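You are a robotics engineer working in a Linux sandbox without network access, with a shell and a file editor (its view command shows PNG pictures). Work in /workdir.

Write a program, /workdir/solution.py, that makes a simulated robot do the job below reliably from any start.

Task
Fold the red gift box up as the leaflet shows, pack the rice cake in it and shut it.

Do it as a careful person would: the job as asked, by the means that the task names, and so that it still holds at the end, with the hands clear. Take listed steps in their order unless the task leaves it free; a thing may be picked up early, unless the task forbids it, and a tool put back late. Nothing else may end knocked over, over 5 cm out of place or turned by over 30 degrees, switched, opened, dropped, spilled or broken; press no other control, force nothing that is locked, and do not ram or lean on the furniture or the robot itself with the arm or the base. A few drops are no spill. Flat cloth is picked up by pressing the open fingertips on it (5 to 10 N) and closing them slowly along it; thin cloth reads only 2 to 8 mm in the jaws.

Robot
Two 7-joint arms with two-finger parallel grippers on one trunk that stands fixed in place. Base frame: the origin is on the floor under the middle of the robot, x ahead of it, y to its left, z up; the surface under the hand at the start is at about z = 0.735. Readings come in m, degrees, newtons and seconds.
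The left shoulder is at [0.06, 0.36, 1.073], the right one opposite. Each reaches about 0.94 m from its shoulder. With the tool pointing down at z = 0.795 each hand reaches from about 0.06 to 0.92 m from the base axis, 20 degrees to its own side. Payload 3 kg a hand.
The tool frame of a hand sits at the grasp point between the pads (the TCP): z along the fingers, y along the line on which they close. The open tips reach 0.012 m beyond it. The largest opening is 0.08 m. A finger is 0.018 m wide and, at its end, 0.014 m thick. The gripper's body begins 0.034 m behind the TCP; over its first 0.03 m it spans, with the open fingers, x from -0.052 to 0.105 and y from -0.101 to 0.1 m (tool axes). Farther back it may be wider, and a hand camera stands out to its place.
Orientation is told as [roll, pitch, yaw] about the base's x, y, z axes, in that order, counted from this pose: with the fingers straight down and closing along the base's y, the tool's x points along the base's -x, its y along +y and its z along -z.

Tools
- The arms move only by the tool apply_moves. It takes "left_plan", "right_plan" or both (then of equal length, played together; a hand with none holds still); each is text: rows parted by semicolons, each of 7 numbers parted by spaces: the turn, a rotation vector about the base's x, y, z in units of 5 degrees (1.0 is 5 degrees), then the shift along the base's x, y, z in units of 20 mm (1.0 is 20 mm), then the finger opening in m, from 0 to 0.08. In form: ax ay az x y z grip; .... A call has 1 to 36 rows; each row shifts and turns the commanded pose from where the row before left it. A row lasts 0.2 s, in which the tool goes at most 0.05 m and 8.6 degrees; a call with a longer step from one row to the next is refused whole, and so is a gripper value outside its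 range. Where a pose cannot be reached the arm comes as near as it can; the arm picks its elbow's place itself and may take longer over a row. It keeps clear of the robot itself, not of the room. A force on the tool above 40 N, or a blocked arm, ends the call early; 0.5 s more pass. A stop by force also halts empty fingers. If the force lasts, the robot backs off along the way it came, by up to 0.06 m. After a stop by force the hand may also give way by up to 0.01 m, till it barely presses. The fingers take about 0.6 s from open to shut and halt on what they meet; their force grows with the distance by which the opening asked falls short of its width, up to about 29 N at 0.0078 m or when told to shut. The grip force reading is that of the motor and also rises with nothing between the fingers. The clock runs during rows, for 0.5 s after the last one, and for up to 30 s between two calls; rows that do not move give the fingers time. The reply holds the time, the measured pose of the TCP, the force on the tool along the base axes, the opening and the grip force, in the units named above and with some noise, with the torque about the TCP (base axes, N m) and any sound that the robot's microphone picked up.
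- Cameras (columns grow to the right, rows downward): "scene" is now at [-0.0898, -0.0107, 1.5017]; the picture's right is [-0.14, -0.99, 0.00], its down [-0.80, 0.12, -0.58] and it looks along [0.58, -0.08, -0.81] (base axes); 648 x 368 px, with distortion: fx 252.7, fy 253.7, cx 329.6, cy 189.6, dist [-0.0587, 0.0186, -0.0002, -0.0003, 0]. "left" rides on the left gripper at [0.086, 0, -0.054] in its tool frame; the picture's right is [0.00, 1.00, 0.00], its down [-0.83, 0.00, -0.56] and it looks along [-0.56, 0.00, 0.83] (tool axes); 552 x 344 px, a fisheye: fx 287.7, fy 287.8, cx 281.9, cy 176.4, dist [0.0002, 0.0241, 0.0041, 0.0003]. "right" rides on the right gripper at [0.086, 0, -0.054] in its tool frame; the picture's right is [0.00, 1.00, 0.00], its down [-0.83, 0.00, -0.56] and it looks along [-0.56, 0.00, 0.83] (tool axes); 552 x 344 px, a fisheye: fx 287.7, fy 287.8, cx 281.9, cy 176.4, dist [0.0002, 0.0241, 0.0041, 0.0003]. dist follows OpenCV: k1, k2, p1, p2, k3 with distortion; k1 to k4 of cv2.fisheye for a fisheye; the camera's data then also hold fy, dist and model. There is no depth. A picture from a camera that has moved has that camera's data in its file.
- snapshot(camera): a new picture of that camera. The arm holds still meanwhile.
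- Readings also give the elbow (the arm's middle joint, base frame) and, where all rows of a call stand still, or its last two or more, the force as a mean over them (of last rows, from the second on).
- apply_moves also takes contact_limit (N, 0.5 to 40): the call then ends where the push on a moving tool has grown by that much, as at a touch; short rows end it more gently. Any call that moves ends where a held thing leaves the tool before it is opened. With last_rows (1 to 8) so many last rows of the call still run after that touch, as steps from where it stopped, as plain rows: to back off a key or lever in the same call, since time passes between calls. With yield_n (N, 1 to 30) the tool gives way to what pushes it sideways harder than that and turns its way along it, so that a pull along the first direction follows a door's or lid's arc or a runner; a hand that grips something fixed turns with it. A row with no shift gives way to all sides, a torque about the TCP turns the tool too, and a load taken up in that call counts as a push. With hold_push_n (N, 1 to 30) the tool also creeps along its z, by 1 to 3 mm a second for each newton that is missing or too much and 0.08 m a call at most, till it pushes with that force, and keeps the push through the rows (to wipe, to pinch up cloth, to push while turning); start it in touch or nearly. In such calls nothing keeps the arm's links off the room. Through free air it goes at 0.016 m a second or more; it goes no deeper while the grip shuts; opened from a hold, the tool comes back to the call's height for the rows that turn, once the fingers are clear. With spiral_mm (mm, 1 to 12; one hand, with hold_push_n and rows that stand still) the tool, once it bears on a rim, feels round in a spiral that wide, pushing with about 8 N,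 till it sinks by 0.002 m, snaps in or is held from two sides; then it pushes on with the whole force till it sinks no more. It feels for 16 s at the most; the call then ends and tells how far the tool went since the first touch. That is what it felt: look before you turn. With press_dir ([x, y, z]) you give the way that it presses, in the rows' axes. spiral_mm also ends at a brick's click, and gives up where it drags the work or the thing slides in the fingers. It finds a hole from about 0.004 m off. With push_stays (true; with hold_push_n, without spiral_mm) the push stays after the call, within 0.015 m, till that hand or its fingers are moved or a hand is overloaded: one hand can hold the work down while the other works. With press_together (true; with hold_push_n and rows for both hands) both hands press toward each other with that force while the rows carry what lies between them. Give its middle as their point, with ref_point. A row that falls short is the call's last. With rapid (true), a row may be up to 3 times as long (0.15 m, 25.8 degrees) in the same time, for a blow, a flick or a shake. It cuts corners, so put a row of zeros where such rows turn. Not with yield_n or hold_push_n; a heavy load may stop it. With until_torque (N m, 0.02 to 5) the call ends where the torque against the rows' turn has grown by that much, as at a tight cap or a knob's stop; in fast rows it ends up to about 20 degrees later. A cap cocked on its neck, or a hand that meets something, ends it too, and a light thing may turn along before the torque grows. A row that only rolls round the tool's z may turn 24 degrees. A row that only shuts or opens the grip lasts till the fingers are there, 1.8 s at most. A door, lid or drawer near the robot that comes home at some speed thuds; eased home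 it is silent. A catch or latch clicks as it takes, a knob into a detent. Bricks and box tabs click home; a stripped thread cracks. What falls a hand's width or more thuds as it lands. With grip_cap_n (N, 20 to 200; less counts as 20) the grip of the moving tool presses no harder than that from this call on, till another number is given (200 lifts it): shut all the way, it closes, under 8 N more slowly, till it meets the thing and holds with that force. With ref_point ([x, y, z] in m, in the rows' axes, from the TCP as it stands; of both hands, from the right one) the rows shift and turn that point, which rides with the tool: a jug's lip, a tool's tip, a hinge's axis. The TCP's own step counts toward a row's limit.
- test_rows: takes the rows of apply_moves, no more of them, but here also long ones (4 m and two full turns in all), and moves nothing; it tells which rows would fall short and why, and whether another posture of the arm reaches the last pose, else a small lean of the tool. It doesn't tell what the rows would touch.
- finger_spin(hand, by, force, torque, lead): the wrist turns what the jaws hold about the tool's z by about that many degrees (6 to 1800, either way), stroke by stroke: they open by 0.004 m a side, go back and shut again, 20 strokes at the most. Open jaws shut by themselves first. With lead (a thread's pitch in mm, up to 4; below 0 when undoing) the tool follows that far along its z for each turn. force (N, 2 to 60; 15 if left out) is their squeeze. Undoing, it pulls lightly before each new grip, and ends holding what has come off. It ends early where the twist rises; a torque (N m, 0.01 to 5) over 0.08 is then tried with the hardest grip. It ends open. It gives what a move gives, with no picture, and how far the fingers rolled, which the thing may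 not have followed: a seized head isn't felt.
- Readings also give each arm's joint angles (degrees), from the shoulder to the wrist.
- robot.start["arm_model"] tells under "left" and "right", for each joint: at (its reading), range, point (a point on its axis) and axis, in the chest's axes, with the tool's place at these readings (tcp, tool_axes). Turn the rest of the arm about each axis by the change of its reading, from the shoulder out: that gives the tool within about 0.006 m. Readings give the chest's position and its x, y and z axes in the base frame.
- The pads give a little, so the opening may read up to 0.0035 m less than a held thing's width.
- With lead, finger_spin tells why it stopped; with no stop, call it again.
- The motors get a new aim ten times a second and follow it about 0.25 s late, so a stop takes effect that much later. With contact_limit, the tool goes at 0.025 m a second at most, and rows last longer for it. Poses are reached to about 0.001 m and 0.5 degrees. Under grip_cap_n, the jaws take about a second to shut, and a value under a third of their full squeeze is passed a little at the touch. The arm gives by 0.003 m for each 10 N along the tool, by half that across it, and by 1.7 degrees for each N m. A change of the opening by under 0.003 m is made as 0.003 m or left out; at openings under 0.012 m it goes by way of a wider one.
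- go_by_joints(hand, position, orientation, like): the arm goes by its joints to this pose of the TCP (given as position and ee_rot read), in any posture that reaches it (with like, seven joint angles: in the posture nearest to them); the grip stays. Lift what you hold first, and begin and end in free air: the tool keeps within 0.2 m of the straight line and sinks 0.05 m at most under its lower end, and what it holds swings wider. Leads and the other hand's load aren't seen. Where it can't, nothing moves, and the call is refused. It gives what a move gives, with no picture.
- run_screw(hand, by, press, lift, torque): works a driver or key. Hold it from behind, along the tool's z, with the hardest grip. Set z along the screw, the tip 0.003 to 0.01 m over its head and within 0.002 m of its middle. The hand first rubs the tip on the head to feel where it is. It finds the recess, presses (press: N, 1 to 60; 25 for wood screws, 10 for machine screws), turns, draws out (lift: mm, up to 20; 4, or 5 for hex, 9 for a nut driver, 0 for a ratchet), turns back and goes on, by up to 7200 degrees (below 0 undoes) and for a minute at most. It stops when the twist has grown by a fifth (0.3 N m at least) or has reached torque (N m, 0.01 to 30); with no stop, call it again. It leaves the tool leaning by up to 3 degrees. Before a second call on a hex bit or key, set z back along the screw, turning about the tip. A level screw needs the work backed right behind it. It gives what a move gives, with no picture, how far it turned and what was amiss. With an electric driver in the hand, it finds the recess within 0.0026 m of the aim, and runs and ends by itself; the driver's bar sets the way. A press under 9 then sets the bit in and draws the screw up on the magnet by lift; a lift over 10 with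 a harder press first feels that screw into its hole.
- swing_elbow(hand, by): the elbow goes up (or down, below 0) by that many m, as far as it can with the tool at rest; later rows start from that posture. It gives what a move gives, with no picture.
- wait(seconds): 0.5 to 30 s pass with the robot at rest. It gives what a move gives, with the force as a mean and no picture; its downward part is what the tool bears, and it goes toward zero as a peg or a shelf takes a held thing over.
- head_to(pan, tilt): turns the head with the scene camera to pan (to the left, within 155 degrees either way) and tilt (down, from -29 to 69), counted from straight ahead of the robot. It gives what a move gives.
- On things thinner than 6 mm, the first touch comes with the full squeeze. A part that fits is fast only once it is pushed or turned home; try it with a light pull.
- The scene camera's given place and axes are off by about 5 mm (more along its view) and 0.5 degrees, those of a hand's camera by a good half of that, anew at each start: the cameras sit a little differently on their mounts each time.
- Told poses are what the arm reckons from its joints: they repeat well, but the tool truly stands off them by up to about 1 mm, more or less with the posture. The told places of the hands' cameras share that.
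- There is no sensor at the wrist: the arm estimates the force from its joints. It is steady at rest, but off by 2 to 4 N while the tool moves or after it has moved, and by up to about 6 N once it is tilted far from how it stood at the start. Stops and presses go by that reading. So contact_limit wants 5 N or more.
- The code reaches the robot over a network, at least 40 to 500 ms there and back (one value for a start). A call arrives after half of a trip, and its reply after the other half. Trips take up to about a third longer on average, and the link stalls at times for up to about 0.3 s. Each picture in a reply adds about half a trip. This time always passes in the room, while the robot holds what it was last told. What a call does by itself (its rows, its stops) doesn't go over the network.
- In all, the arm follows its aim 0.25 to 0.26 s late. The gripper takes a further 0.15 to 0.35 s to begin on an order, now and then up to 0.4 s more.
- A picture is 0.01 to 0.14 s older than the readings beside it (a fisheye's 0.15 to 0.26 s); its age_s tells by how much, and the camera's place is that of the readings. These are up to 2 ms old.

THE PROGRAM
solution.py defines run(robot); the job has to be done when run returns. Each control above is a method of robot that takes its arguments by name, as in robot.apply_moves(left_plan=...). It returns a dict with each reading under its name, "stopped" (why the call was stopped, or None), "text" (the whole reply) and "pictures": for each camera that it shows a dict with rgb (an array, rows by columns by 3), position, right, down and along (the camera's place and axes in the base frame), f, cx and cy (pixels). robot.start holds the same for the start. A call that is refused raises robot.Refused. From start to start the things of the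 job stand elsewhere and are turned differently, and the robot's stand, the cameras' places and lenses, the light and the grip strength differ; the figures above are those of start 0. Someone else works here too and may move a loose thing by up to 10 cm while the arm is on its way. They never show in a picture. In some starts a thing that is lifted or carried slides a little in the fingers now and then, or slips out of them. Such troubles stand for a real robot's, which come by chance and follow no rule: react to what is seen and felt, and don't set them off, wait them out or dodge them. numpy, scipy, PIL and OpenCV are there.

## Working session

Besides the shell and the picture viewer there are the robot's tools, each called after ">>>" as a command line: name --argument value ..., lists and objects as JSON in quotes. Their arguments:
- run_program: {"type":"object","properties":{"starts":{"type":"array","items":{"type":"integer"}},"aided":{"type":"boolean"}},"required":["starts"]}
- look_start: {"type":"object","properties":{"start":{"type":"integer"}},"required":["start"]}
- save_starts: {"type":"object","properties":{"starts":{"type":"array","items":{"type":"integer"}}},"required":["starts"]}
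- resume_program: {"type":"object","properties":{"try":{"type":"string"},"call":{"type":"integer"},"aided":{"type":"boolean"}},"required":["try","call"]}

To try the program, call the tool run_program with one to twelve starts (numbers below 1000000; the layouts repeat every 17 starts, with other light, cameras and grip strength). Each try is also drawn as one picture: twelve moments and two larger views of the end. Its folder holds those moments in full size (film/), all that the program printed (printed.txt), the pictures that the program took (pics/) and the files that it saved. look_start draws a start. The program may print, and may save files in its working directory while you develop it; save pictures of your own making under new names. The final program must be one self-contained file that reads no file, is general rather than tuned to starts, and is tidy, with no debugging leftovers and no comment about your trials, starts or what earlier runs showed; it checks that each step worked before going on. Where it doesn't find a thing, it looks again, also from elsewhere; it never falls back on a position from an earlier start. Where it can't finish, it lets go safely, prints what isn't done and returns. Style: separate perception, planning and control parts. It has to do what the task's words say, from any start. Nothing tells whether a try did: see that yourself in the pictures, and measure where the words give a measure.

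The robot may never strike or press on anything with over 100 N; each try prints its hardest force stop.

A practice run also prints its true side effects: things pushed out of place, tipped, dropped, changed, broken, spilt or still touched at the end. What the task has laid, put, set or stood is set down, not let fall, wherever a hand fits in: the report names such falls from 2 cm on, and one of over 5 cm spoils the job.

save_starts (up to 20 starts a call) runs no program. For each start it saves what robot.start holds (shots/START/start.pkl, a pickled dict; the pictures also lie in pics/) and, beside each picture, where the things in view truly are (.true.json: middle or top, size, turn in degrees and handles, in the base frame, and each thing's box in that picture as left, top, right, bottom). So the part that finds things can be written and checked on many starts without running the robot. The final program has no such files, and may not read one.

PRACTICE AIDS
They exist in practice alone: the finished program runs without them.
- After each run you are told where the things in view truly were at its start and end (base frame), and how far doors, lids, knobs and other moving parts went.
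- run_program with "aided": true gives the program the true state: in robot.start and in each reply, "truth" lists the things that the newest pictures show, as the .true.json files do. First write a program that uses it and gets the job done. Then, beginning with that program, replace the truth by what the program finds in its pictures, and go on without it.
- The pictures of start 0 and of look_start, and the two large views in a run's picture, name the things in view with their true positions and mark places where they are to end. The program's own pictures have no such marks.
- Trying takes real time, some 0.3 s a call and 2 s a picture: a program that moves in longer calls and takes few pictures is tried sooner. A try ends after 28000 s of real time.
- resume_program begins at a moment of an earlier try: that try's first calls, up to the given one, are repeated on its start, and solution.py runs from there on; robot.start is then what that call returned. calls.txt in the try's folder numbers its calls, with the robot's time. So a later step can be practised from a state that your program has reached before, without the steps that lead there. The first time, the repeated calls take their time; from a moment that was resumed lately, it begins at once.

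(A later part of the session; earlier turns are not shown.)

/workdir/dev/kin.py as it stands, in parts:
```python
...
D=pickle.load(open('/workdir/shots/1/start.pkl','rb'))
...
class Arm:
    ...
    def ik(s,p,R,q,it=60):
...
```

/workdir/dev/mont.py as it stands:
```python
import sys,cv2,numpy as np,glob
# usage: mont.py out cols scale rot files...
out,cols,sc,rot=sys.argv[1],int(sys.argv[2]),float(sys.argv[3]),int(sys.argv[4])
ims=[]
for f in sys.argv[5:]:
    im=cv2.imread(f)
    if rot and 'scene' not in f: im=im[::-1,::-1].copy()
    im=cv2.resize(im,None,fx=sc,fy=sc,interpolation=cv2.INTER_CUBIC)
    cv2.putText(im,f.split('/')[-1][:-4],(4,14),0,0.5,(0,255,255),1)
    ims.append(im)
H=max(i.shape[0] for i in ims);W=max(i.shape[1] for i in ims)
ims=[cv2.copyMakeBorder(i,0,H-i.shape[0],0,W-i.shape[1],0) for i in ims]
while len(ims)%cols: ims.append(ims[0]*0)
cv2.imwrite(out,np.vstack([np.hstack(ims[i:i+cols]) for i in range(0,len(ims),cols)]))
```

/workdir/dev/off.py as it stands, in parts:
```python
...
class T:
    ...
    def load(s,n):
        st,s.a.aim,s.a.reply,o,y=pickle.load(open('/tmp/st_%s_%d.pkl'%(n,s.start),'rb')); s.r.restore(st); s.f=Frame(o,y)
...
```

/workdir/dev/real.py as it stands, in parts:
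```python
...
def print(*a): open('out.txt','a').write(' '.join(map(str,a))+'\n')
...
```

>>> run_program --starts '[0,1,2,6,16]' --aided true

```text
start 0: the program ran to its end; ended at 46 s after 21 calls; force stops 0; side effects: gift box is still touched; gift box right side is still touched; picture: runs/030_start0/film.png
truly, at the start (base frame, m): red gift box middle [0.386, -0.192, 0.745], turned -89.0 degrees; rice cake middle [0.488, 0.082, 0.765], turned -3.0 degrees; red gift box inside top [0.39, -0.192, 0.747], turned -89.0 degrees; red gift box right inner wall middle [0.389, -0.384, 0.745], turned to -0.0 degrees (shut 90.0, open 0.0); red gift box right wall top middle [0.389, -0.352, 0.745], turned to -0.0 degrees (shut 90.0, open 0.0); red gift box right back ear middle [0.462, -0.305, 0.745], turned to 0.0 degrees (shut 90.0, open 0.0); red gift box right outer wall middle [0.388, -0.32, 0.745], turned to 0.0 degrees (shut 90.0, open 0.0); red gift box right lid wing middle [0.538, -0.297, 0.745], turned to 0.0 degrees (shut 90.0, open 0.0); red gift box right front ear middle [0.314, -0.308, 0.745], turned to -0.0 degrees (shut 90.0, open 0.0); red gift box back wall middle [0.462, -0.19, 0.745], turned to -0.0 degrees (shut 90.0, open 0.0); gift box leaflet middle [0.749, -0.185, 0.877], turned -89.0 degrees; red gift box lid middle [0.536, -0.189, 0.745], turned to -0.0 degrees (shut 90.0, open 0.0); red gift box left lid wing middle [0.534, -0.08, 0.745], turned to 0.0 degrees (shut 90.0, open 0.0); gift box work board middle [0.571, -0.188, 0.739], turned -89.0 degrees; red gift box tuck flap middle [0.607, -0.187, 0.745], turned to -0.0 degrees (shut 90.0, open 0.0); red gift box front wall middle [0.31, -0.193, 0.745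], turned to 0.0 degrees (shut 90.0, open 0.0)
truly, at the end (base frame, m): red gift box middle [0.347, -0.191, 0.745], turned -90.0 degrees; red gift box inside top [0.351, -0.191, 0.747], turned -90.0 degrees; red gift box right outer wall middle [0.347, -0.319, 0.745], turned to -0.0 degrees (shut 90.0, open 0.0); red gift box right back ear middle [0.42, -0.306, 0.752], turned to -0.2 degrees (shut 90.0, open 0.0); red gift box right wall top middle [0.347, -0.352, 0.745], turned to 0.3 degrees (shut 90.0, open 0.0); red gift box right front ear middle [0.287, -0.306, 0.77], turned to 0.1 degrees (shut 90.0, open 0.0); red gift box front wall middle [0.287, -0.191, 0.771], turned to 62.5 degrees (shut 90.0, open 0.0); red gift box right inner wall middle [0.347, -0.384, 0.746], turned to 0.0 degrees (shut 90.0, open 0.0); red gift box back wall middle [0.422, -0.191, 0.752], turned to 12.7 degrees (shut 90.0, open 0.0); red gift box left front ear middle [0.287, -0.076, 0.77], turned to 0.0 degrees (shut 90.0, open 0.0); red gift box right lid wing middle [0.494, -0.3, 0.768], turned to 0.0 degrees (shut 90.0, open 0.0); red gift box left outer wall middle [0.346, -0.063, 0.746], turned to 0.6 degrees (shut 90.0, open 0.0); red gift box lid middle [0.495, -0.191, 0.768], turned to 0.1 degrees (shut 90.0, open 0.0); red gift box left wall top middle [0.346, -0.031, 0.746], turned to 0.0 degrees (shut 90.0, open 0.0); red gift box left back ear middle [0.42, -0.076, 0.752], turned to 0.0 degrees (shut 90.0, open 0.0); red gift box left inner wall middle [0.346, 0.001, 0.747], turned to 0.0 degrees (shut 90.0, open 0.0)
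truly, parts that move: red gift box right inner wall turns from 90 (shut) to 0 (open) degrees: -0 at the start, -0 to -0 on the way, 0 at the end; red gift box right wall top turns from 90 (shut) to 0 (open) degrees: -0 at the start, -0 to 0.3 on the way, 0.3 at the end; red gift box right back ear turns from 90 (shut) to 0 (open) degrees: 0 at the start, -0.2 to 0 on the way, -0.2 at the end; red gift box right outer wall turns from 90 (shut) to 0 (open) degrees: 0 at the start, 0 to 2.5 on the way, -0 at the end; red gift box right lid wing turns from 90 (shut) to 0 (open) degrees: 0 at the start, 0 to 0 on the way, 0 at the end; red gift box right front ear turns from 90 (shut) to 0 (open) degrees: -0 at the start, -0 to 0.1 on the way, 0.1 at the end; red gift box back wall turns from 90 (shut) to 0 (open) degrees: -0 at the start, -0 to 16.7 on the way, 12.7 at the end; red gift box lid turns from 90 (shut) to 0 (open) degrees: -0 at the start, -0 to 0.4 on the way, 0.1 at the end

start 1: the program ran to its end; ended at 69 s after 24 calls; force stops 0; side effects: gift box lid is still touched; gift box right dust is still touched; picture: runs/030_start1/film.png
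truly, at the start (base frame, m): red gift box middle [0.425, -0.085, 0.745], turned -91.0 degrees; rice cake middle [0.563, 0.227, 0.761], turned 50.0 degrees; red gift box inside top [0.429, -0.085, 0.747], turned -91.0 degrees; red gift box right lid wing middle [0.574, -0.195, 0.745], turned to 0.0 degrees (shut 90.0, open 0.0); red gift box right back ear middle [0.499, -0.201, 0.745], turned to 0.0 degrees (shut 90.0, open 0.0); red gift box right wall top middle [0.424, -0.246, 0.745], turned to -0.0 degrees (shut 90.0, open 0.0); red gift box right inner wall middle [0.423, -0.278, 0.745], turned to -0.0 degrees (shut 90.0, open 0.0); red gift box right outer wall middle [0.424, -0.213, 0.745], turned to 0.0 degrees (shut 90.0, open 0.0); red gift box lid middle [0.576, -0.086, 0.745], turned to -0.0 degrees (shut 90.0, open 0.0); gift box leaflet middle [0.789, -0.089, 0.877], turned -91.0 degrees; red gift box back wall middle [0.501, -0.086, 0.745], turned to -0.0 degrees (shut 90.0, open 0.0); gift box work board middle [0.61, -0.087, 0.739], turned -91.0 degrees; red gift box tuck flap middle [0.646, -0.087, 0.745], turned to -0.0 degrees (shut 90.0, open 0.0); red gift box right front ear middle [0.35, -0.199, 0.745], turned to -0.0 degrees (shut 90.0, open 0.0); red gift box left inner wall middle [0.427, 0.108, 0.745], turned to -0.0 degrees (shut 90.0, open 0.0); red gift box left lid wing middle [0.576, 0.022, 0.745], turned to 0.0 degrees (shut 90.0, open 0.0)
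truly, at the end (base frame, m): red gift box middle [0.451, -0.084, 0.746], turned -93.0 degrees; rice cake middle [0.563, 0.228, 0.761], turned 50.0 degrees; red gift box inside top [0.455, -0.084, 0.747], turned -93.0 degrees; red gift box right lid wing middle [0.546, -0.198, 0.833], turned to 0.2 degrees (shut 90.0, open 0.0); red gift box lid middle [0.552, -0.09, 0.834], turned to -0.1 degrees (shut 90.0, open 0.0); red gift box tuck flap middle [0.589, -0.092, 0.894], turned to 1.3 degrees (shut 90.0, open 0.0); red gift box left front ear middle [0.397, 0.034, 0.77], turned to 0.1 degrees (shut 90.0, open 0.0); red gift box right back ear middle [0.491, -0.19, 0.779], turned to 64.7 degrees (shut 90.0, open 0.0); red gift box back wall middle [0.513, -0.088, 0.771], turned to 58.1 degrees (shut 90.0, open 0.0); red gift box left wall top middle [0.46, 0.076, 0.746], turned to 0.3 degrees (shut 90.0, open 0.0); red gift box left outer wall middle [0.458, 0.044, 0.746], turned to 0.8 degrees (shut 90.0, open 0.0); red gift box left inner wall middle [0.461, 0.108, 0.747], turned to 0.3 degrees (shut 90.0, open 0.0); red gift box right wall top middle [0.443, -0.228, 0.789], turned to 1.4 degrees (shut 90.0, open 0.0); red gift box right inner wall middle [0.442, -0.25, 0.812], turned to 1.4 degrees (shut 90.0, open 0.0); red gift box right outer wall middle [0.444, -0.204, 0.766], turned to 43.5 degrees (shut 90.0, open 0.0); gift box work board middle [0.61, -0.087, 0.739], turned -91.0 degrees
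truly, parts that move: red gift box right lid wing turns from 90 (shut) to 0 (open) degrees: 0 at the start, 0 to 0.2 on the way, 0.2 at the end; red gift box right back ear turns from 90 (shut) to 0 (open) degrees: 0 at the start, -0.1 to 64.7 on the way, 64.7 at the end; red gift box right wall top turns from 90 (shut) to 0 (open) degrees: -0 at the start, -0 to 1.4 on the way, 1.4 at the end; red gift box right inner wall turns from 90 (shut) to 0 (open) degrees: -0 at the start, -0 to 1.4 on the way, 1.4 at the end; red gift box right outer wall turns from 90 (shut) to 0 (open) degrees: 0 at the start, 0 to 43.7 on the way, 43.5 at the end; red gift box lid turns from 90 (shut) to 0 (open) degrees: -0 at the start, -0.3 to 10.8 on the way, -0.1 at the end; red gift box back wall turns from 90 (shut) to 0 (open) degrees: -0 at the start, -0 to 75.3 on the way, 58.1 at the end; red gift box tuck flap turns from 90 (shut) to 0 (open) degrees: -0 at the start, -0 to 3.4 on the way, 1.3 at the end

start 2: the program ran to its end; ended at 129 s after 44 calls; force stops 0; side effects: gift box left roll is still touched; gift box left inner is still touched; picture: runs/030_start2/film.png
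truly, at the start (base frame, m): red gift box middle [0.37, -0.021, 0.745], turned -90.0 degrees; rice cake middle [0.546, 0.253, 0.765], turned -139.0 degrees; red gift box inside top [0.374, -0.021, 0.747], turned -90.0 degrees; red gift box right lid wing middle [0.52, -0.128, 0.745], turned to 0.0 degrees (shut 90.0, open 0.0); red gift box right back ear middle [0.445, -0.135, 0.745], turned to 0.0 degrees (shut 90.0, open 0.0); gift box leaflet middle [0.734, -0.019, 0.877], turned -90.0 degrees; red gift box lid middle [0.521, -0.02, 0.745], turned to -0.0 degrees (shut 90.0, open 0.0); red gift box left lid wing middle [0.52, 0.088, 0.745], turned to 0.0 degrees (shut 90.0, open 0.0); red gift box tuck flap middle [0.591, -0.02, 0.745], turned to -0.0 degrees (shut 90.0, open 0.0); gift box work board middle [0.555, -0.02, 0.739], turned -90.0 degrees; red gift box left inner wall middle [0.369, 0.172, 0.745], turned to -0.0 degrees (shut 90.0, open 0.0); red gift box left back ear middle [0.444, 0.095, 0.745], turned to 0.0 degrees (shut 90.0, open 0.0); red gift box back wall middle [0.446, -0.02, 0.745], turned to -0.0 degrees (shut 90.0, open 0.0); red gift box right outer wall middle [0.37, -0.149, 0.745], turned to 0.0 degrees (shut 90.0, open 0.0); red gift box left wall top middle [0.37, 0.14, 0.745], turned to -0.0 degrees (shut 90.0, open 0.0); red gift box right wall top middle [0.371, -0.181, 0.745], turned to -0.0 degrees (shut 90.0, open 0.0)
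truly, at the end (base frame, m): red gift box middle [0.439, -0.025, 0.745], turned -94.0 degrees; rice cake middle [0.546, 0.253, 0.765], turned -139.0 degrees; red gift box inside top [0.443, -0.026, 0.747], turned -94.0 degrees; red gift box left front ear middle [0.413, 0.072, 0.777], turned to 89.9 degrees (shut 90.0, open 0.0); red gift box right front ear middle [0.397, -0.125, 0.777], turned to 67.7 degrees (shut 90.0, open 0.0); red gift box right lid wing middle [0.499, -0.138, 0.847], turned to 0.1 degrees (shut 90.0, open 0.0); red gift box left outer wall middle [0.446, 0.072, 0.775], turned to 90.4 degrees (shut 90.0, open 0.0); red gift box front wall middle [0.386, -0.021, 0.774], turned to 76.6 degrees (shut 90.0, open 0.0); red gift box right back ear middle [0.466, -0.132, 0.777], turned to 63.5 degrees (shut 90.0, open 0.0); red gift box right wall top middle [0.427, -0.183, 0.765], turned to 1.2 degrees (shut 90.0, open 0.0); red gift box left wall top middle [0.446, 0.069, 0.806], turned to 72.8 degrees (shut 90.0, open 0.0); red gift box left inner wall middle [0.444, 0.037, 0.806], turned to 17.4 degrees (shut 90.0, open 0.0); red gift box right outer wall middle [0.43, -0.152, 0.755], turned to 17.8 degrees (shut 90.0, open 0.0); red gift box right inner wall middle [0.425, -0.213, 0.776], turned to 1.2 degrees (shut 90.0, open 0.0); red gift box left back ear middle [0.478, 0.067, 0.777], turned to 90.1 degrees (shut 90.0, open 0.0); red gift box lid middle [0.507, -0.03, 0.847], turned to -1.2 degrees (shut 90.0, open 0.0)
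truly, parts that move: red gift box right lid wing turns from 90 (shut) to 0 (open) degrees: 0 at the start, -0.1 to 0.7 on the way, 0.1 at the end; red gift box right back ear turns from 90 (shut) to 0 (open) degrees: 0 at the start, -0.2 to 65.7 on the way, 63.5 at the end; red gift box lid turns from 90 (shut) to 0 (open) degrees: -0 at the start, -1.6 to 10.7 on the way, -1.2 at the end; red gift box left lid wing turns from 90 (shut) to 0 (open) degrees: 0 at the start, 0 to 0 on the way, 0 at the end; red gift box tuck flap turns from 90 (shut) to 0 (open) degrees: -0 at the start, -0 to 3.3 on the way, 1.3 at the end; red gift box left inner wall turns from 90 (shut) to 0 (open) degrees: -0 at the start, -0 to 20.6 on the way, 17.4 at the end; red gift box left back ear turns from 90 (shut) to 0 (open) degrees: 0 at the start, 0 to 90.2 on the way, 90.1 at the end; red gift box back wall turns from 90 (shut) to 0 (open) degrees: -0 at the start, -0 to 91.3 on the way, 78.4 at the end

start 6: the program ran to its end; ended at 66 s after 24 calls; force stops 0; side effects: gift box lid is still touched; gift box right dust is still touched; picture: runs/030_start6/film.png
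truly, at the start (base frame, m): red gift box middle [0.434, -0.14, 0.745], turned -91.0 degrees; rice cake middle [0.545, 0.095, 0.765], turned 59.0 degrees; red gift box inside top [0.438, -0.14, 0.747], turned -91.0 degrees; red gift box left inner wall middle [0.439, 0.053, 0.745], turned to -0.0 degrees (shut 90.0, open 0.0); red gift box left wall top middle [0.438, 0.021, 0.745], turned to -0.0 degrees (shut 90.0, open 0.0); red gift box left back ear middle [0.511, -0.026, 0.745], turned to 0.0 degrees (shut 90.0, open 0.0); red gift box left outer wall middle [0.437, -0.012, 0.745], turned to 0.0 degrees (shut 90.0, open 0.0); red gift box right lid wing middle [0.581, -0.251, 0.745], turned to 0.0 degrees (shut 90.0, open 0.0); red gift box left lid wing middle [0.587, -0.035, 0.745], turned to 0.0 degrees (shut 90.0, open 0.0); red gift box right back ear middle [0.506, -0.256, 0.745], turned to 0.0 degrees (shut 90.0, open 0.0); gift box leaflet middle [0.798, -0.148, 0.877], turned -91.0 degrees; red gift box left front ear middle [0.362, -0.023, 0.745], turned to -0.0 degrees (shut 90.0, open 0.0); red gift box lid middle [0.585, -0.143, 0.745], turned to -0.0 degrees (shut 90.0, open 0.0); red gift box right wall top middle [0.43, -0.3, 0.745], turned to -0.0 degrees (shut 90.0, open 0.0); red gift box right inner wall middle [0.429, -0.332, 0.745], turned to -0.0 degrees (shut 90.0, open 0.0); red gift box tuck flap middle [0.655, -0.145, 0.745], turned to -0.0 degrees (shut 90.0, open 0.0)
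truly, at the end (base frame, m): red gift box middle [0.45, -0.139, 0.746], turned -94.0 degrees; rice cake middle [0.548, 0.094, 0.765], turned 64.0 degrees; red gift box inside top [0.454, -0.139, 0.747], turned -94.0 degrees; red gift box right lid wing middle [0.544, -0.254, 0.834], turned to 0.6 degrees (shut 90.0, open 0.0); red gift box left front ear middle [0.398, -0.02, 0.77], turned to -0.0 degrees (shut 90.0, open 0.0); red gift box lid middle [0.551, -0.146, 0.834], turned to -0.3 degrees (shut 90.0, open 0.0); red gift box tuck flap middle [0.588, -0.148, 0.894], turned to 1.4 degrees (shut 90.0, open 0.0); red gift box right back ear middle [0.489, -0.245, 0.779], turned to 64.7 degrees (shut 90.0, open 0.0); red gift box left outer wall middle [0.459, -0.011, 0.746], turned to 0.4 degrees (shut 90.0, open 0.0); red gift box back wall middle [0.512, -0.143, 0.771], turned to 58.3 degrees (shut 90.0, open 0.0); red gift box front wall middle [0.39, -0.135, 0.771], turned to 61.4 degrees (shut 90.0, open 0.0); red gift box left wall top middle [0.461, 0.021, 0.746], turned to 0.1 degrees (shut 90.0, open 0.0); red gift box right wall top middle [0.441, -0.282, 0.789], turned to 1.4 degrees (shut 90.0, open 0.0); red gift box left inner wall middle [0.463, 0.053, 0.746], turned to 0.3 degrees (shut 90.0, open 0.0); red gift box right inner wall middle [0.439, -0.304, 0.813], turned to 1.4 degrees (shut 90.0, open 0.0); red gift box right outer wall middle [0.442, -0.258, 0.766], turned to 44.1 degrees (shut 90.0, open 0.0)
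truly, parts that move: red gift box left inner wall turns from 90 (shut) to 0 (open) degrees: -0 at the start, -0 to 0.5 on the way, 0.3 at the end; red gift box left wall top turns from 90 (shut) to 0 (open) degrees: -0 at the start, -0.3 to 0.2 on the way, 0.1 at the end; red gift box left back ear turns from 90 (shut) to 0 (open) degrees: 0 at the start, 0 to 0 on the way, 0 at the end; red gift box left outer wall turns from 90 (shut) to 0 (open) degrees: 0 at the start, -0.9 to 1 on the way, 0.4 at the end; red gift box right lid wing turns from 90 (shut) to 0 (open) degrees: 0 at the start, 0 to 0.6 on the way, 0.6 at the end; red gift box left lid wing turns from 90 (shut) to 0 (open) degrees: 0 at the start, 0 to 0 on the way, 0 at the end; red gift box right back ear turns from 90 (shut) to 0 (open) degrees: 0 at the start, -0.1 to 64.7 on the way, 64.7 at the end; red gift box left front ear turns from 90 (shut) to 0 (open) degrees: -0 at the start, -0 to -0 on the way, -0 at the end

start 16: the program ran to its end; ended at 67 s after 24 calls; force stops 0; side effects: gift box lid is still touched; gift box right dust is still touched; picture: runs/030_start16/film.png
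truly, at the start (base frame, m): red gift box middle [0.476, -0.072, 0.745], turned -87.0 degrees; rice cake middle [0.621, 0.244, 0.761], turned -33.0 degrees; red gift box inside top [0.48, -0.071, 0.747], turned -87.0 degrees; red gift box right wall top middle [0.484, -0.232, 0.745], turned to -0.0 degrees (shut 90.0, open 0.0); red gift box right inner wall middle [0.485, -0.264, 0.745], turned to -0.0 degrees (shut 90.0, open 0.0); red gift box right outer wall middle [0.482, -0.199, 0.745], turned to -0.0 degrees (shut 90.0, open 0.0); red gift box right front ear middle [0.407, -0.19, 0.745], turned to -0.0 degrees (shut 90.0, open 0.0); red gift box right back ear middle [0.556, -0.183, 0.745], turned to 0.0 degrees (shut 90.0, open 0.0); red gift box left inner wall middle [0.467, 0.121, 0.745], turned to -0.0 degrees (shut 90.0, open 0.0); red gift box right lid wing middle [0.631, -0.173, 0.745], turned to 0.0 degrees (shut 90.0, open 0.0); red gift box front wall middle [0.4, -0.075, 0.745], turned to 0.0 degrees (shut 90.0, open 0.0); red gift box back wall middle [0.552, -0.068, 0.745], turned to -0.0 degrees (shut 90.0, open 0.0); red gift box left wall top middle [0.469, 0.089, 0.745], turned to -0.0 degrees (shut 90.0, open 0.0); red gift box left back ear middle [0.545, 0.047, 0.745], turned to 0.0 degrees (shut 90.0, open 0.0); red gift box left outer wall middle [0.47, 0.056, 0.745], turned to -0.0 degrees (shut 90.0, open 0.0); red gift box lid middle [0.626, -0.064, 0.745], turned to -0.0 degrees (shut 90.0, open 0.0)
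truly, at the end (base frame, m): red gift box middle [0.466, -0.069, 0.746], turned -90.0 degrees; rice cake middle [0.621, 0.244, 0.761], turned -33.0 degrees; red gift box inside top [0.47, -0.069, 0.747], turned -90.0 degrees; red gift box right lid wing middle [0.567, -0.176, 0.834], turned to 0.1 degrees (shut 90.0, open 0.0); red gift box lid middle [0.567, -0.068, 0.834], turned to -0.8 degrees (shut 90.0, open 0.0); red gift box tuck flap middle [0.604, -0.068, 0.895], turned to 1.4 degrees (shut 90.0, open 0.0); red gift box left front ear middle [0.406, 0.046, 0.77], turned to 0.0 degrees (shut 90.0, open 0.0); red gift box right back ear middle [0.512, -0.172, 0.779], turned to 65.8 degrees (shut 90.0, open 0.0); red gift box back wall middle [0.528, -0.068, 0.771], turned to 58.7 degrees (shut 90.0, open 0.0); red gift box left outer wall middle [0.466, 0.059, 0.746], turned to 0.8 degrees (shut 90.0, open 0.0); red gift box left wall top middle [0.466, 0.092, 0.746], turned to 0.3 degrees (shut 90.0, open 0.0); red gift box left inner wall middle [0.466, 0.124, 0.747], turned to 0.3 degrees (shut 90.0, open 0.0); red gift box right wall top middle [0.467, -0.212, 0.789], turned to 1.4 degrees (shut 90.0, open 0.0); red gift box right inner wall middle [0.467, -0.234, 0.813], turned to 1.4 degrees (shut 90.0, open 0.0); red gift box right outer wall middle [0.466, -0.188, 0.766], turned to 44.0 degrees (shut 90.0, open 0.0); red gift box left back ear middle [0.527, 0.047, 0.769], turned to 0.0 degrees (shut 90.0, open 0.0)
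truly, parts that move: red gift box right wall top turns from 90 (shut) to 0 (open) degrees: -0 at the start, -0 to 1.4 on the way, 1.4 at the end; red gift box right inner wall turns from 90 (shut) to 0 (open) degrees: -0 at the start, -0 to 1.4 on the way, 1.4 at the end; red gift box right outer wall turns from 90 (shut) to 0 (open) degrees: -0 at the start, -0 to 44.2 on the way, 44 at the end; red gift box right front ear turns from 90 (shut) to 0 (open) degrees: -0 at the start, -0 to 71.6 on the way, 71.6 at the end; red gift box right back ear turns from 90 (shut) to 0 (open) degrees: 0 at the start, -0.1 to 65.8 on the way, 65.8 at the end; red gift box left inner wall turns from 90 (shut) to 0 (open) degrees: -0 at the start, -0 to 0.4 on the way, 0.3 at the end; red gift box right lid wing turns from 90 (shut) to 0 (open) degrees: 0 at the start, 0 to 0.1 on the way, 0.1 at the end; red gift box front wall turns from 90 (shut) to 0 (open) degrees: 0 at the start, 0 to 62.8 on the way, 61.8 at the end
```

```bash
cd /workdir; cut -c1-330 runs/030_start0/out.txt; for s in 1 6 16; do echo; tail -n 3 runs/030_start$s/out.txt | cut -c1-520; done; echo; tail -n +10 runs/030_start2/out.txt | cut -c1-520
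```

```text
{'name': 'rice cake', 'centre': [0.488, 0.082, 0.765], 'size': [0.142, 0.046, 0.041], 'yaw': -3.0, 'tilt': 0, 'foot_top_z': [0.744, 0.785]}
1 go.0 t=2 d[ -88. -279.] y4 t0 |  | l[-1.  0.  2.] g70 r[-1.  1. -0.] g80 
3 go.0 t=4 d[ -88. -279.] y4 t0 |  | l[-0. -1.  1.] g70 r[-1.  1. -1.] g80 
4 go.1 t=6 d[ -88. -279.] y4 t0 |  | l[-0. -0.  1.] g55 r[-0.  1. -1.] g80 
   gap 55.10 grip 0.10 [-0.3, -0.3, 1.2] {'name': 'rice cake', 'centre': [0.488, 0.082, 0.765], 'size': [0.142, 0.046, 0.041], 'yaw': -3.0, 'tilt': 0, 'foot_top_z': [0.744, 0.785]}
5 go.1 t=8 d[ -88. -279.] y4 t0 |  | l[-0. -1.  1.] g49 r[-0.  1. -1.] g80 
   gap 48.90 grip 0.00 [-0.3, -0.6, 1.0] {'name': 'rice cake', 'centre': [0.488, 0.082, 0.765], 'size': [0.142, 0.046, 0.041], 'yaw': -3.0, 'tilt': 0, 'foot_top_z': [0.744, 0.785]}
6 go.1 t=10 d[ -88. -279.] y4 t0 |  | l[-0.  0.  1.] g46 r[-0.  1. -1.] g80 
   gap 46.00 grip 0.70 [-0.2, 0.5, 1.3] {'name': 'rice cake', 'centre': [0.488, 0.082, 0.765], 'size': [0.142, 0.046, 0.041], 'yaw': -3.0, 'tilt': 0, 'foot_top_z': [0.744, 0.785]}
7 go.1 t=11 d[ -88. -279.] y4 t0 |  | l[-1.  0.  2.] g41 r[-0.  1. -1.] g80  TROUBLE stopped in row 4 (left hand): the held thing left the tool; the commanded pose is now the measured one
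   gap 40.60 grip 3.10 [-0.5, 0.3, 1.6] {'name': 'rice cake', 'centre': [0.488, 0.082, 0.765], 'size': [0.142, 0.046, 0.041], 'yaw': -3.0, 'tilt': 0, 'foot_top_z': [0.744, 0.785]}
8 go.1 t=13 d[ -88. -279.] y4 t0 |  | l[-1.  1.  3.] g34 r[-1.  1. -1.] g80  TROUBLE stopped in row 4 (left hand): the held thing left the tool; the commanded pose is now the measured one
   gap 34.30 grip 11.60 [-0.5, 0.7, 3.0] {'name': 'rice cake', 'centre': [0.489, 0.082, 0.765], 'size': [0.142, 0.046, 0.041], 'yaw': -3.0, 'tilt': 3, 'foot_top_z': [0.743, 0.787]}
10 go.1 t=14 d[ -88. -279.] y4 t0 |  | l[-0. -1. -1.] g40 r[-1.  1. -1.] g80  TROUBLE stopped in row 2 (left hand): the held thing left the tool; the commanded pose is now the measured one
   gap 40.00 grip 1.80 [-0.3, -0.8, -0.8] {'name': 'rice cake', 'centre': [0.488, 0.082, 0.769], 'size': [0.142, 0.046, 0.041], 'yaw': -3.0, 'tilt': 7, 'foot_top_z': [0.742, 0.796]}
12 go.2 t=17 d[ -88. -279.] y4 t0 |  | l[-0.  0.  1.] g39 r[-0.  1. -1.] g80 
   gap 39.30 grip 0.00 [-0.2, 0.3, 1.5] {'name': 'rice cake', 'centre': [0.488, 0.081, 0.765], 'size': [0.142, 0.046, 0.041], 'yaw': -3.0, 'tilt': 0, 'foot_top_z': [0.744, 0.785]}
13 go.2 t=20 d[ -88. -279.] y4 t0 |  | l[-1.  0.  1.] g70 r[ 0. -0. -0.] g80 
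   gap 70.50 grip 0.00 [-1.2, 0.2, 1.2] {'name': 'rice cake', 'centre': [0.488, 0.081, 0.765], 'size': [0.142, 0.046, 0.041], 'yaw': -3.0, 'tilt': 0, 'foot_top_z': [0.744, 0.785]}
14 slide_forward.4 t=26 d[-44.  -0.] y0 t0 |  | l[ 0. -1.  1.] g3 r[-1.  0. -1.] g4 
16 ease_back_crease.8 t=37 d[2. 1.] y0 t0 | B=13 | l[-1. -0.  1.] g24 r[-8. -2. 34.] g76 
17 fold_front_wall.3 t=43 d[5. 2.] y-1 t0 | F=62 B=13 | l[-1.  0.  2.] g24 r[-4. -3. 36.] g76 
18 go.3 t=44 d[0. 0.] y0 t0 | F=62 B=13 | l[-2. -2.  1.] g0 r[-4. -3. 36.] g76 left hand out of reach, approached as far as the arm can: row 5 (row 5: the arm would meet the other arm; short by 0.023 m and 0.0 degrees) TROUBLE a hand fell short

18 raise_side.6 t=60 d[1. 0.] y0 t0 | F=62 B=53 rfe=68 rbe=65 ro=44 | l[0. 1. 2.] g3 r[3. 1. 2.] g44 
20 take_lid.2 t=66 d[-1. -0.] y0 t0 | F=62 B=58 rfe=68 rbe=65 ro=44 | l[-2.  0.  3.] g3 r[5. 0. 2.] g3 
21 let_go_front.1 t=69 d[-0.  1.] y0 t0 | F=62 B=58 rfe=68 rbe=65 ro=44 | l[-1. -1. -1.] g40 r[3. 1. 1.] g3 left hand out of reach, approached as far as the arm can: row 6 (row 6: joint 6, 7 at its end (1 is at the shoulder); short by 0.02 m and 5.0 degrees) TROUBLE a hand fell short

18 raise_side.6 t=58 d[ 0. -1.] y0 t0 | F=61 B=54 rfe=70 rbe=65 ro=44 | l[-1.  1.  1.] g3 r[ 2.  1. -2.] g44 
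20 take_lid.2 t=64 d[0. 0.] y0 t0 | F=61 B=59 rfe=70 rbe=65 ro=44 | l[-1.  1. -0.] g3 r[0. 0. 0.] g3 
21 let_go_front.1 t=65 d[-0.  1.] y0 t0 | F=61 B=58 rfe=70 rbe=65 ro=44 | l[ 1. -0.  2.] g40 r[-0.  1.  0.] g3 left hand out of reach, approached as far as the arm can: row 4 (row 4: joint 6, 7 at its end (1 is at the shoulder); short by 0.006 m and 2.0 degrees) TROUBLE a hand fell short

18 raise_side.6 t=58 d[0. 0.] y0 t0 | F=62 B=54 rfe=72 rbe=66 ro=44 | l[-0.  2.  0.] g3 r[-1.  0.  2.] g44 
20 take_lid.2 t=64 d[-1.  0.] y0 t0 | F=62 B=59 rfe=72 rbe=66 ro=44 | l[0. 2. 0.] g3 r[ 2. -2.  3.] g3 
21 let_go_front.1 t=67 d[-1.  0.] y0 t0 | F=62 B=59 rfe=72 rbe=66 ro=44 | l[-1.  0.  0.] g40 r[ 1. -2.  2.] g3 left hand out of reach, approached as far as the arm can: row 6 (row 6: joint 6, 7 at its end (1 is at the shoulder); short by 0.028 m and 7.0 degrees) TROUBLE a hand fell short

20 take_lid.2 t=71 d[0. 0.] y0 t0 | F=62 B=59 rfe=68 rbe=65 ro=44 | l[ 0. -1.  3.] g3 r[ 1. -0.  1.] g3 
21 let_go_front.1 t=74 d[-0.  1.] y0 t0 | F=62 B=58 rfe=68 rbe=65 ro=44 | l[ 1. -1.  0.] g40 r[3. 0. 1.] g3 
24 fold_ear.5 t=82 d[ 0. -1.] y0 t0 | F=57 B=58 lfe=66 rfe=68 rbe=65 ro=44 | l[ 2. -0.  0.] g40 r[ 1.  0. -0.] g3 
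25 fold_ear.5 t=88 d[ 0. -1.] y0 t0 | F=57 B=58 lfe=66 lbe=69 rfe=68 rbe=65 ro=44 | l[ 1. -0. -0.] g40 r[1. 1. 1.] g3 
26 set_gap.0 t=90 d[ 0. -1.] y0 t0 | F=57 B=58 lfe=66 lbe=69 rfe=68 rbe=65 ro=44 | l[0. 0. 0.] g40 r[1. 1. 1.] g30 
29 retake_lid.1 t=93 d[-1. -0.] y0 t0 | F=57 B=58 lfe=66 lbe=69 rfe=68 rbe=65 ro=44 | l[1. 0. 0.] g40 r[1. 1. 1.] g3 
30 raise_side.6 t=100 d[0. 0.] y0 t0 | F=57 B=59 lfe=66 lbe=69 lo=44 rfe=68 rbe=65 ro=44 | l[ 1.  1. -1.] g44 r[-1. -1. -1.] g3 
31 swing_lid.0 t=102 d[-8. -0.] y0 t1 | F=57 B=81 Lid=6 lfe=66 lbe=70 lo=33 rfe=68 rbe=66 ro=28 | l[ 1.  1. -0.] g44 r[2. 0. 1.] g3 
35 bar_side.4 t=114 d[15. -0.] y-2 t0 | F=77 B=90 lfe=90 lbe=90 lo=90 lt=17 li=13 rfe=68 rbe=63 ro=28 | l[-5.  2.  1.] g0 r[ 4. -3.  1.] g3 
36 bar_side.5 t=115 d[14.  0.] y-2 t0 | F=79 B=90 lfe=90 lbe=90 lo=90 lt=45 li=13 rfe=68 rbe=63 ro=8 | l[1. 1. 4.] g0 r[ 3. -1.  1.] g3 
37 bar_side.7 t=118 d[17.  1.] y-2 t0 | F=76 B=91 lfe=90 lbe=90 lo=90 lt=71 li=19 rfe=68 rbe=63 ro=5 | l[-5.  9. 18.] g0 r[ 5. -3. -0.] g3 
40 let_go_lid.1 t=122 d[ 0. -2.] y0 t0 | F=76 B=90 lfe=90 lbe=90 lo=90 lt=70 li=21 rfe=68 rbe=63 ro=5 | l[-0.  6. 14.] g0 r[-0.  0.  1.] g40 
41 roll_side.2 t=127 d[ 0. -2.] y0 t0 | F=76 B=90 lfe=90 lbe=90 lo=90 lt=73 li=18 rfe=68 rbe=64 ro=18 | l[-1.  2. 19.] g0 r[1. 1. 2.] g64 right hand out of reach, approached as far as the arm can: row 24 (row 24: the arm would meet the other arm; short by 0.007 m and 0.0 degrees) TROUBLE a hand fell short
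```

```bash
cd /workdir; cat > /tmp/q.py <<'E'
import json,pickle,numpy as np,sys
np.set_printoptions(precision=0,suppress=True,linewidth=200)
for run in sys.argv[1:]:
  print(run)
  for l in open('runs/%s/log.jsonl'%run):
    r=json.loads(l)
    if r['call']=='apply_moves': print(r['n'],np.array(r['left_joint angles']),np.array(r['right_joint angles']))
E
python3 /tmp/q.py 030_start2 030_start6; ls runs/030_start0/pics runs/030_start2/pics | grep png | tr '\n' ' '; ls runs/030_start2/film
```

```text
030_start2
1 [ 24.  29.   3. 131. -38.  11. -27.] [ 24.  27.  -2. 136. -34.   7. -34.]
4 [ 74.  15.  -6. 149. -85.  28.  59.] [ 19.  28.  11. 132.  13.  47.  19.]
5 [ 74.  22.  -8. 147. -86.  21.  62.] [ 20.  24.  14. 141.  16.  42.  19.]
6 [  76.    8.  -12.  153. -103.   22.   70.] [ 20.  24.  13. 141.  17.  42.  20.]
9 [ -30.   39.   37.  146. -132.   -3.   40.] [ 27.  10.  15. 126.  12.  58.  36.]
10 [ -30.   39.   37.  146. -132.   -2.   41.] [ 25.  13.  14. 116.   9.  66.  35.]
12 [  -2.   28.   55.  154. -108.   44.   57.] [ 18. -26.   3. 164.   2.  42.  21.]
13 [  -6.   32.   48.  144. -110.   39.   45.] [ 18. -26.   3. 164.   2.  42.  21.]
16 [  -6.   32.   48.  144. -110.   39.   45.] [ 31.  10.  -1. 154.  -2.   5. -12.]
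17 [  -6.   32.   48.  144. -110.   39.   45.] [ 44.   6.  -9. 155.  21.  16.  52.]
18 [  -6.   31.   48.  144. -110.   39.   46.] [ 25.  -0.  -4. 156.  65.  28. -37.]
20 [  -6.   31.   48.  144. -110.   39.   46.] [ 18.  29.  -6. 119.  66.  69.  73.]
21 [ -6. -14.  32. 157.  13.  36. -33.] [ 18.  29.  -6. 119.  66.  69.  73.]
24 [ -0.  12.  35. 150.  -5.  17.  72.] [ 18.  29.  -6. 119.  66.  69.  73.]
25 [ -3.  17.  31. 146. -40.  11.  17.] [ 18.  29.  -6. 119.  66.  69.  73.]
26 [ -3.  17.  30. 146. -40.  11.  17.] [ 18.  29.  -6. 119.  66.  69.  73.]
29 [ -3.  17.  30. 146. -40.  11.  17.] [ 18.  29.  -6. 119.  66.  69.  73.]
30 [-62.  27.  78. 157.  -0.  12.  11.] [ 18.  29.  -6. 119.  66.  69.  73.]
31 [-62.  27.  78. 156.  -0.  12.  11.] [ 23.  11.  -1. 142.  87.  46.  39.]
35 [  97.   30.  -38.  138.  143.    4. -171.] [ 23.  11.  -1. 142.  88.  45.  38.]
36 [  95.   36.  -34.  135.  142.    0. -167.] [ 23.  11.  -1. 142.  88.  45.  39.]
37 [  22.   39.   33.  121.  136.  -31. -185.] [ 23.  11.  -1. 142.  88.  45.  38.]
40 [  22.   39.   33.  120.  136.  -32. -185.] [ 19.   2.  -5. 146.  76.  50.  45.]
41 [  22.   40.   33.  120.  136.  -32. -185.] [ 32.   4.   1. 156.  47.  17.  -8.]
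030_start6
1 [ 28.  42.   8. 106. -29.  25. -31.] [  7.  29.   1. 134. -25.   6. -56.]
4 [ 78.  27. -12. 130. -69.  25.  40.] [ 11.  29.   3. 129.   9.  51.  10.]
5 [ 76.  32. -11. 128. -65.  20.  37.] [ 12.  24.   5. 140.  10.  46.  10.]
6 [ 85.  23. -24. 133. -84.  14.  52.] [ 12.  24.   5. 140.  11.  46.  10.]
9 [  24.   38.   -0.  126. -105.  -24.   39.] [ 19.   7.   8. 129.   9.  60.  25.]
10 [  24.   38.   -0.  126. -105.  -24.   39.] [ 17.  12.   8. 117.   7.  68.  24.]
12 [ 112.   59.  -60.  114. -124.  -26.  109.] [  6. -19.  -7. 158.  -3.  41.   7.]
13 [ 104.   61.  -59.  108. -123.  -27.  105.] [  6. -19.  -7. 158.  -3.  41.   7.]
16 [ 104.   61.  -59.  108. -122.  -27.  105.] [ -8.   7.  22. 160.  -2.   2. -26.]
17 [ 104.   61.  -59.  108. -122.  -27.  105.] [-28.   2.  45. 161.  15.  15.  42.]
18 [ 104.   61.  -59.  108. -122.  -27.  104.] [-38.  -1.  39. 157.  55.  34. -44.]
20 [ 104.   61.  -59.  108. -122.  -27.  104.] [-34.  34.  35. 120.  39.  61.  80.]
21 [ 102.   48.  -60.  112. -137.  -32.  119.] [-34.  34.  35. 120.  39.  61.  80.]
000_left.png 000_right.png 000_scene.png 002_left.png 011_left.png 013_left.png 025_scene.png 026_left.png 027_right.png 000_left.png 000_right.png 000_scene.png 003_left.png 004_right.png 010_left.png 011_right.png 015_right.png 019_left.png 020_right.png 027_right.png 031_left.png 032_right.png 038_left.png 039_right.png 044_scene.png 045_left.png 046_right.png 051_left.png 052_right.png 056_scene.png 057_left.png 058_right.png 00_0s.png
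01_15s.png
02_23s.png
03_43s.png
04_51s.png
05_65s.png
06_71s.png
07_88s.png
08_100s.png
09_114s.png
10_122s.png
11_129s.png
```

```bash
cd /workdir; python3 dev/mont.py /tmp/m.png 2 1 0 runs/030_start0/pics/002_left.png runs/030_start0/pics/011_left.png runs/030_start2/pics/056_scene.png runs/030_start2/pics/058_right.png
```

```text
(no output)
```

View /tmp/m.png

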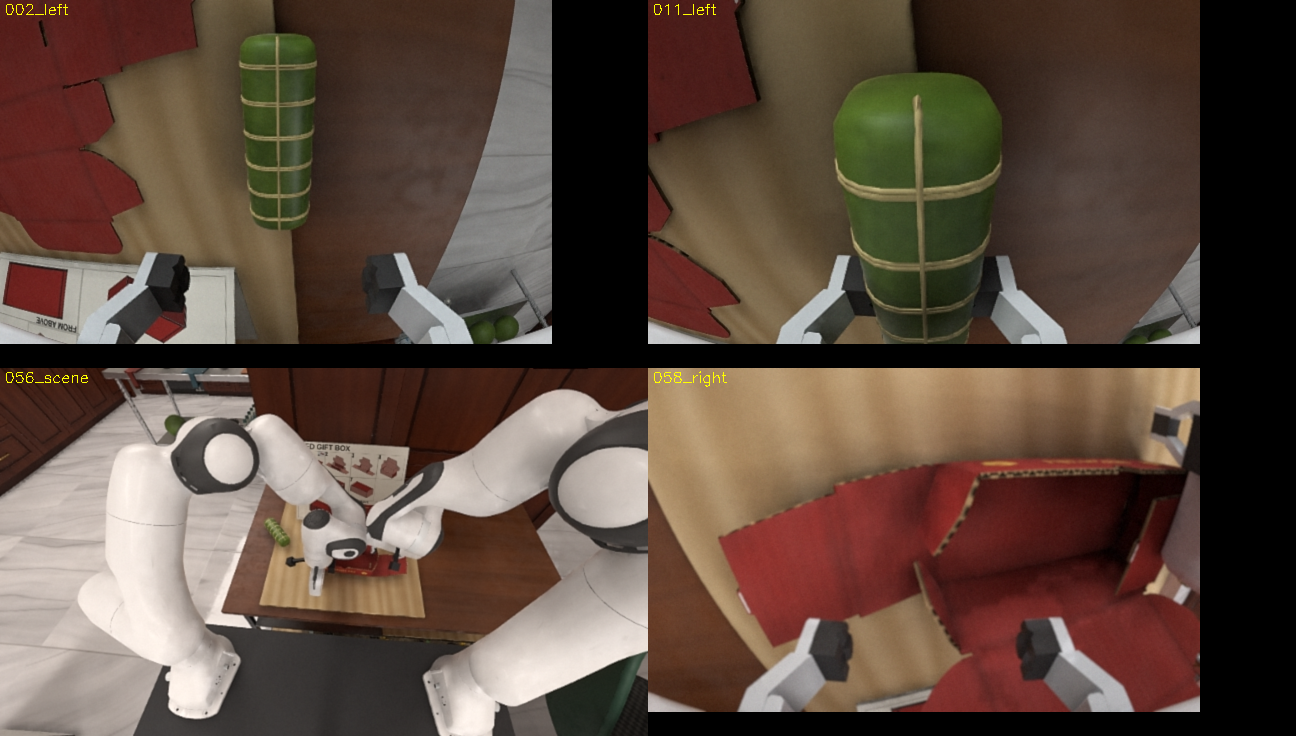

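```bash
cd /workdir; cat > dev/replay.py <<'E'
"""replay a run's own solution.py on its logged replies -> list of (hand, q0, [(p,R)...], q1)"""
import json,pickle,sys,os,numpy as np,builtins
from scipy.spatial.transform import Rotation as Rot
R0=np.diag([-1.,1,-1])
def calls(run):
    st=int(run.split('start')[1]); D=pickle.load(open('/workdir/shots/%d/start.pkl'%st,'rb')); th={}
    for c in ('scene','left','right'):
        for t in json.load(open('/workdir/shots/%d/pics/000_%s.true.json'%(st,c)))['things']: th[t['name']]=t
    D['truth']=list(th.values()); L=[json.loads(l) for l in open('/workdir/runs/%s/log.jsonl'%run)]; out=[]
    cmd={h:(np.array(D[h+'_position']),Rot.from_euler('xyz',D[h+'_ee_rot'],degrees=True).as_matrix()@R0) for h in('left','right')}
    class Fake:
        start=D; Refused=ValueError; last=D
        def __getattr__(s,name):
            def call(**k):
                if not L: raise SystemExit
                r=L.pop(0); assert r['call']==name,(name,r['call'])
                for h in cmd:
                    if k.get(h+'_plan') and name=='apply_moves':
                        P=[]
                        for row in k[h+'_plan'].split(';'):
                            a=np.array(row.split(),float); p,R=cmd[h]; cmd[h]=(p+a[3:6]*.02,Rot.from_rotvec(a[:3]*5,degrees=True).as_matrix()@R); P.append(cmd[h])
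                        if r['stopped'] or 'out of reach' in r['text']: cmd[h]=(np.array(r[h+'_position']),Rot.from_euler('xyz',r[h+'_ee_rot'],degrees=True).as_matrix()@R0)
                        else: out.append(dict(run=run,n=r['n'],h=h,q0=np.radians(s.last[h+'_joint angles']),P=P,q1=np.radians(r[h+'_joint angles']),home=np.radians(D[h+'_joint angles'])))
                s.last=r; return r
            return call
    os.chdir('/tmp'); g={}; exec(open('/workdir/runs/%s/solution.py'%run).read(),g); g['print']=lambda *a:None; g['run'](Fake())
    return out
if __name__=='__main__':
    A=[]
    for r in sys.argv[1:]: A+=calls(r)
    pickle.dump(A,open('/tmp/ikdata.pkl','wb')); print(len(A))
E
python3 dev/replay.py 028_start1 028_start2 028_start6 028_start16 030_start0 030_start1 030_start2 030_start6 030_start16
cat > /tmp/fit.py <<'E'
import sys,pickle; sys.path.insert(0,'/workdir/dev')
from kin import *
np.set_printoptions(precision=0,suppress=True,linewidth=200)
A=pickle.load(open('/tmp/ikdata.pkl','rb')); arms={h:Arm(h) for h in('left','right')}
for c in A:
    if c['run'] not in('030_start2','030_start6'): continue
    a=arms[c['h']]; q=c['q0']
    for p,R in c['P']: q,e=a.ik(p,R,q)
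    print(c['run'],c['n'],c['h'][0],len(c['P']),np.degrees(c['q0']),np.degrees(c['q1']),np.degrees(q-c['q1']))
E
python3 /tmp/fit.py
```

```text
Traceback (most recent call last):
  File "/workdir/dev/replay.py", line 30, in <module>
    for r in sys.argv[1:]: A+=calls(r)
                              ~~~~~^^^
  File "/workdir/dev/replay.py", line 26, in calls
    os.chdir('/tmp'); g={}; exec(open('/workdir/runs/%s/solution.py'%run).read(),g); g['print']=lambda *a:None; g['run'](Fake())
                                                                                                                ~~~~~~~~^^^^^^^^
  File "<string>", line 430, in run
  File "<string>", line 438, in script
  File "<string>", line 424, in do
  File "<string>", line 142, in play
  File "<string>", line 392, in call
  File "/workdir/dev/replay.py", line 23, in call
    else: out.append(dict(run=run,n=r['n'],h=h,q0=np.radians(s.last[h+'_joint angles']),P=P,q1=np.radians(r[h+'_joint angles']),home=np.radians(D[h+'_joint angles'])))
                                                             ~~~~~~^^^^^^^^^^^^^^^^^^^
KeyError: 'left_joint angles'
Traceback (most recent call last):
  File "/tmp/fit.py", line 4, in <module>
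    A=pickle.load(open('/tmp/ikdata.pkl','rb')); arms={h:Arm(h) for h in('left','right')}
                  ~~~~^^^^^^^^^^^^^^^^^^^^^^^^
FileNotFoundError: [Errno 2] No such file or directory: '/tmp/ikdata.pkl'
```

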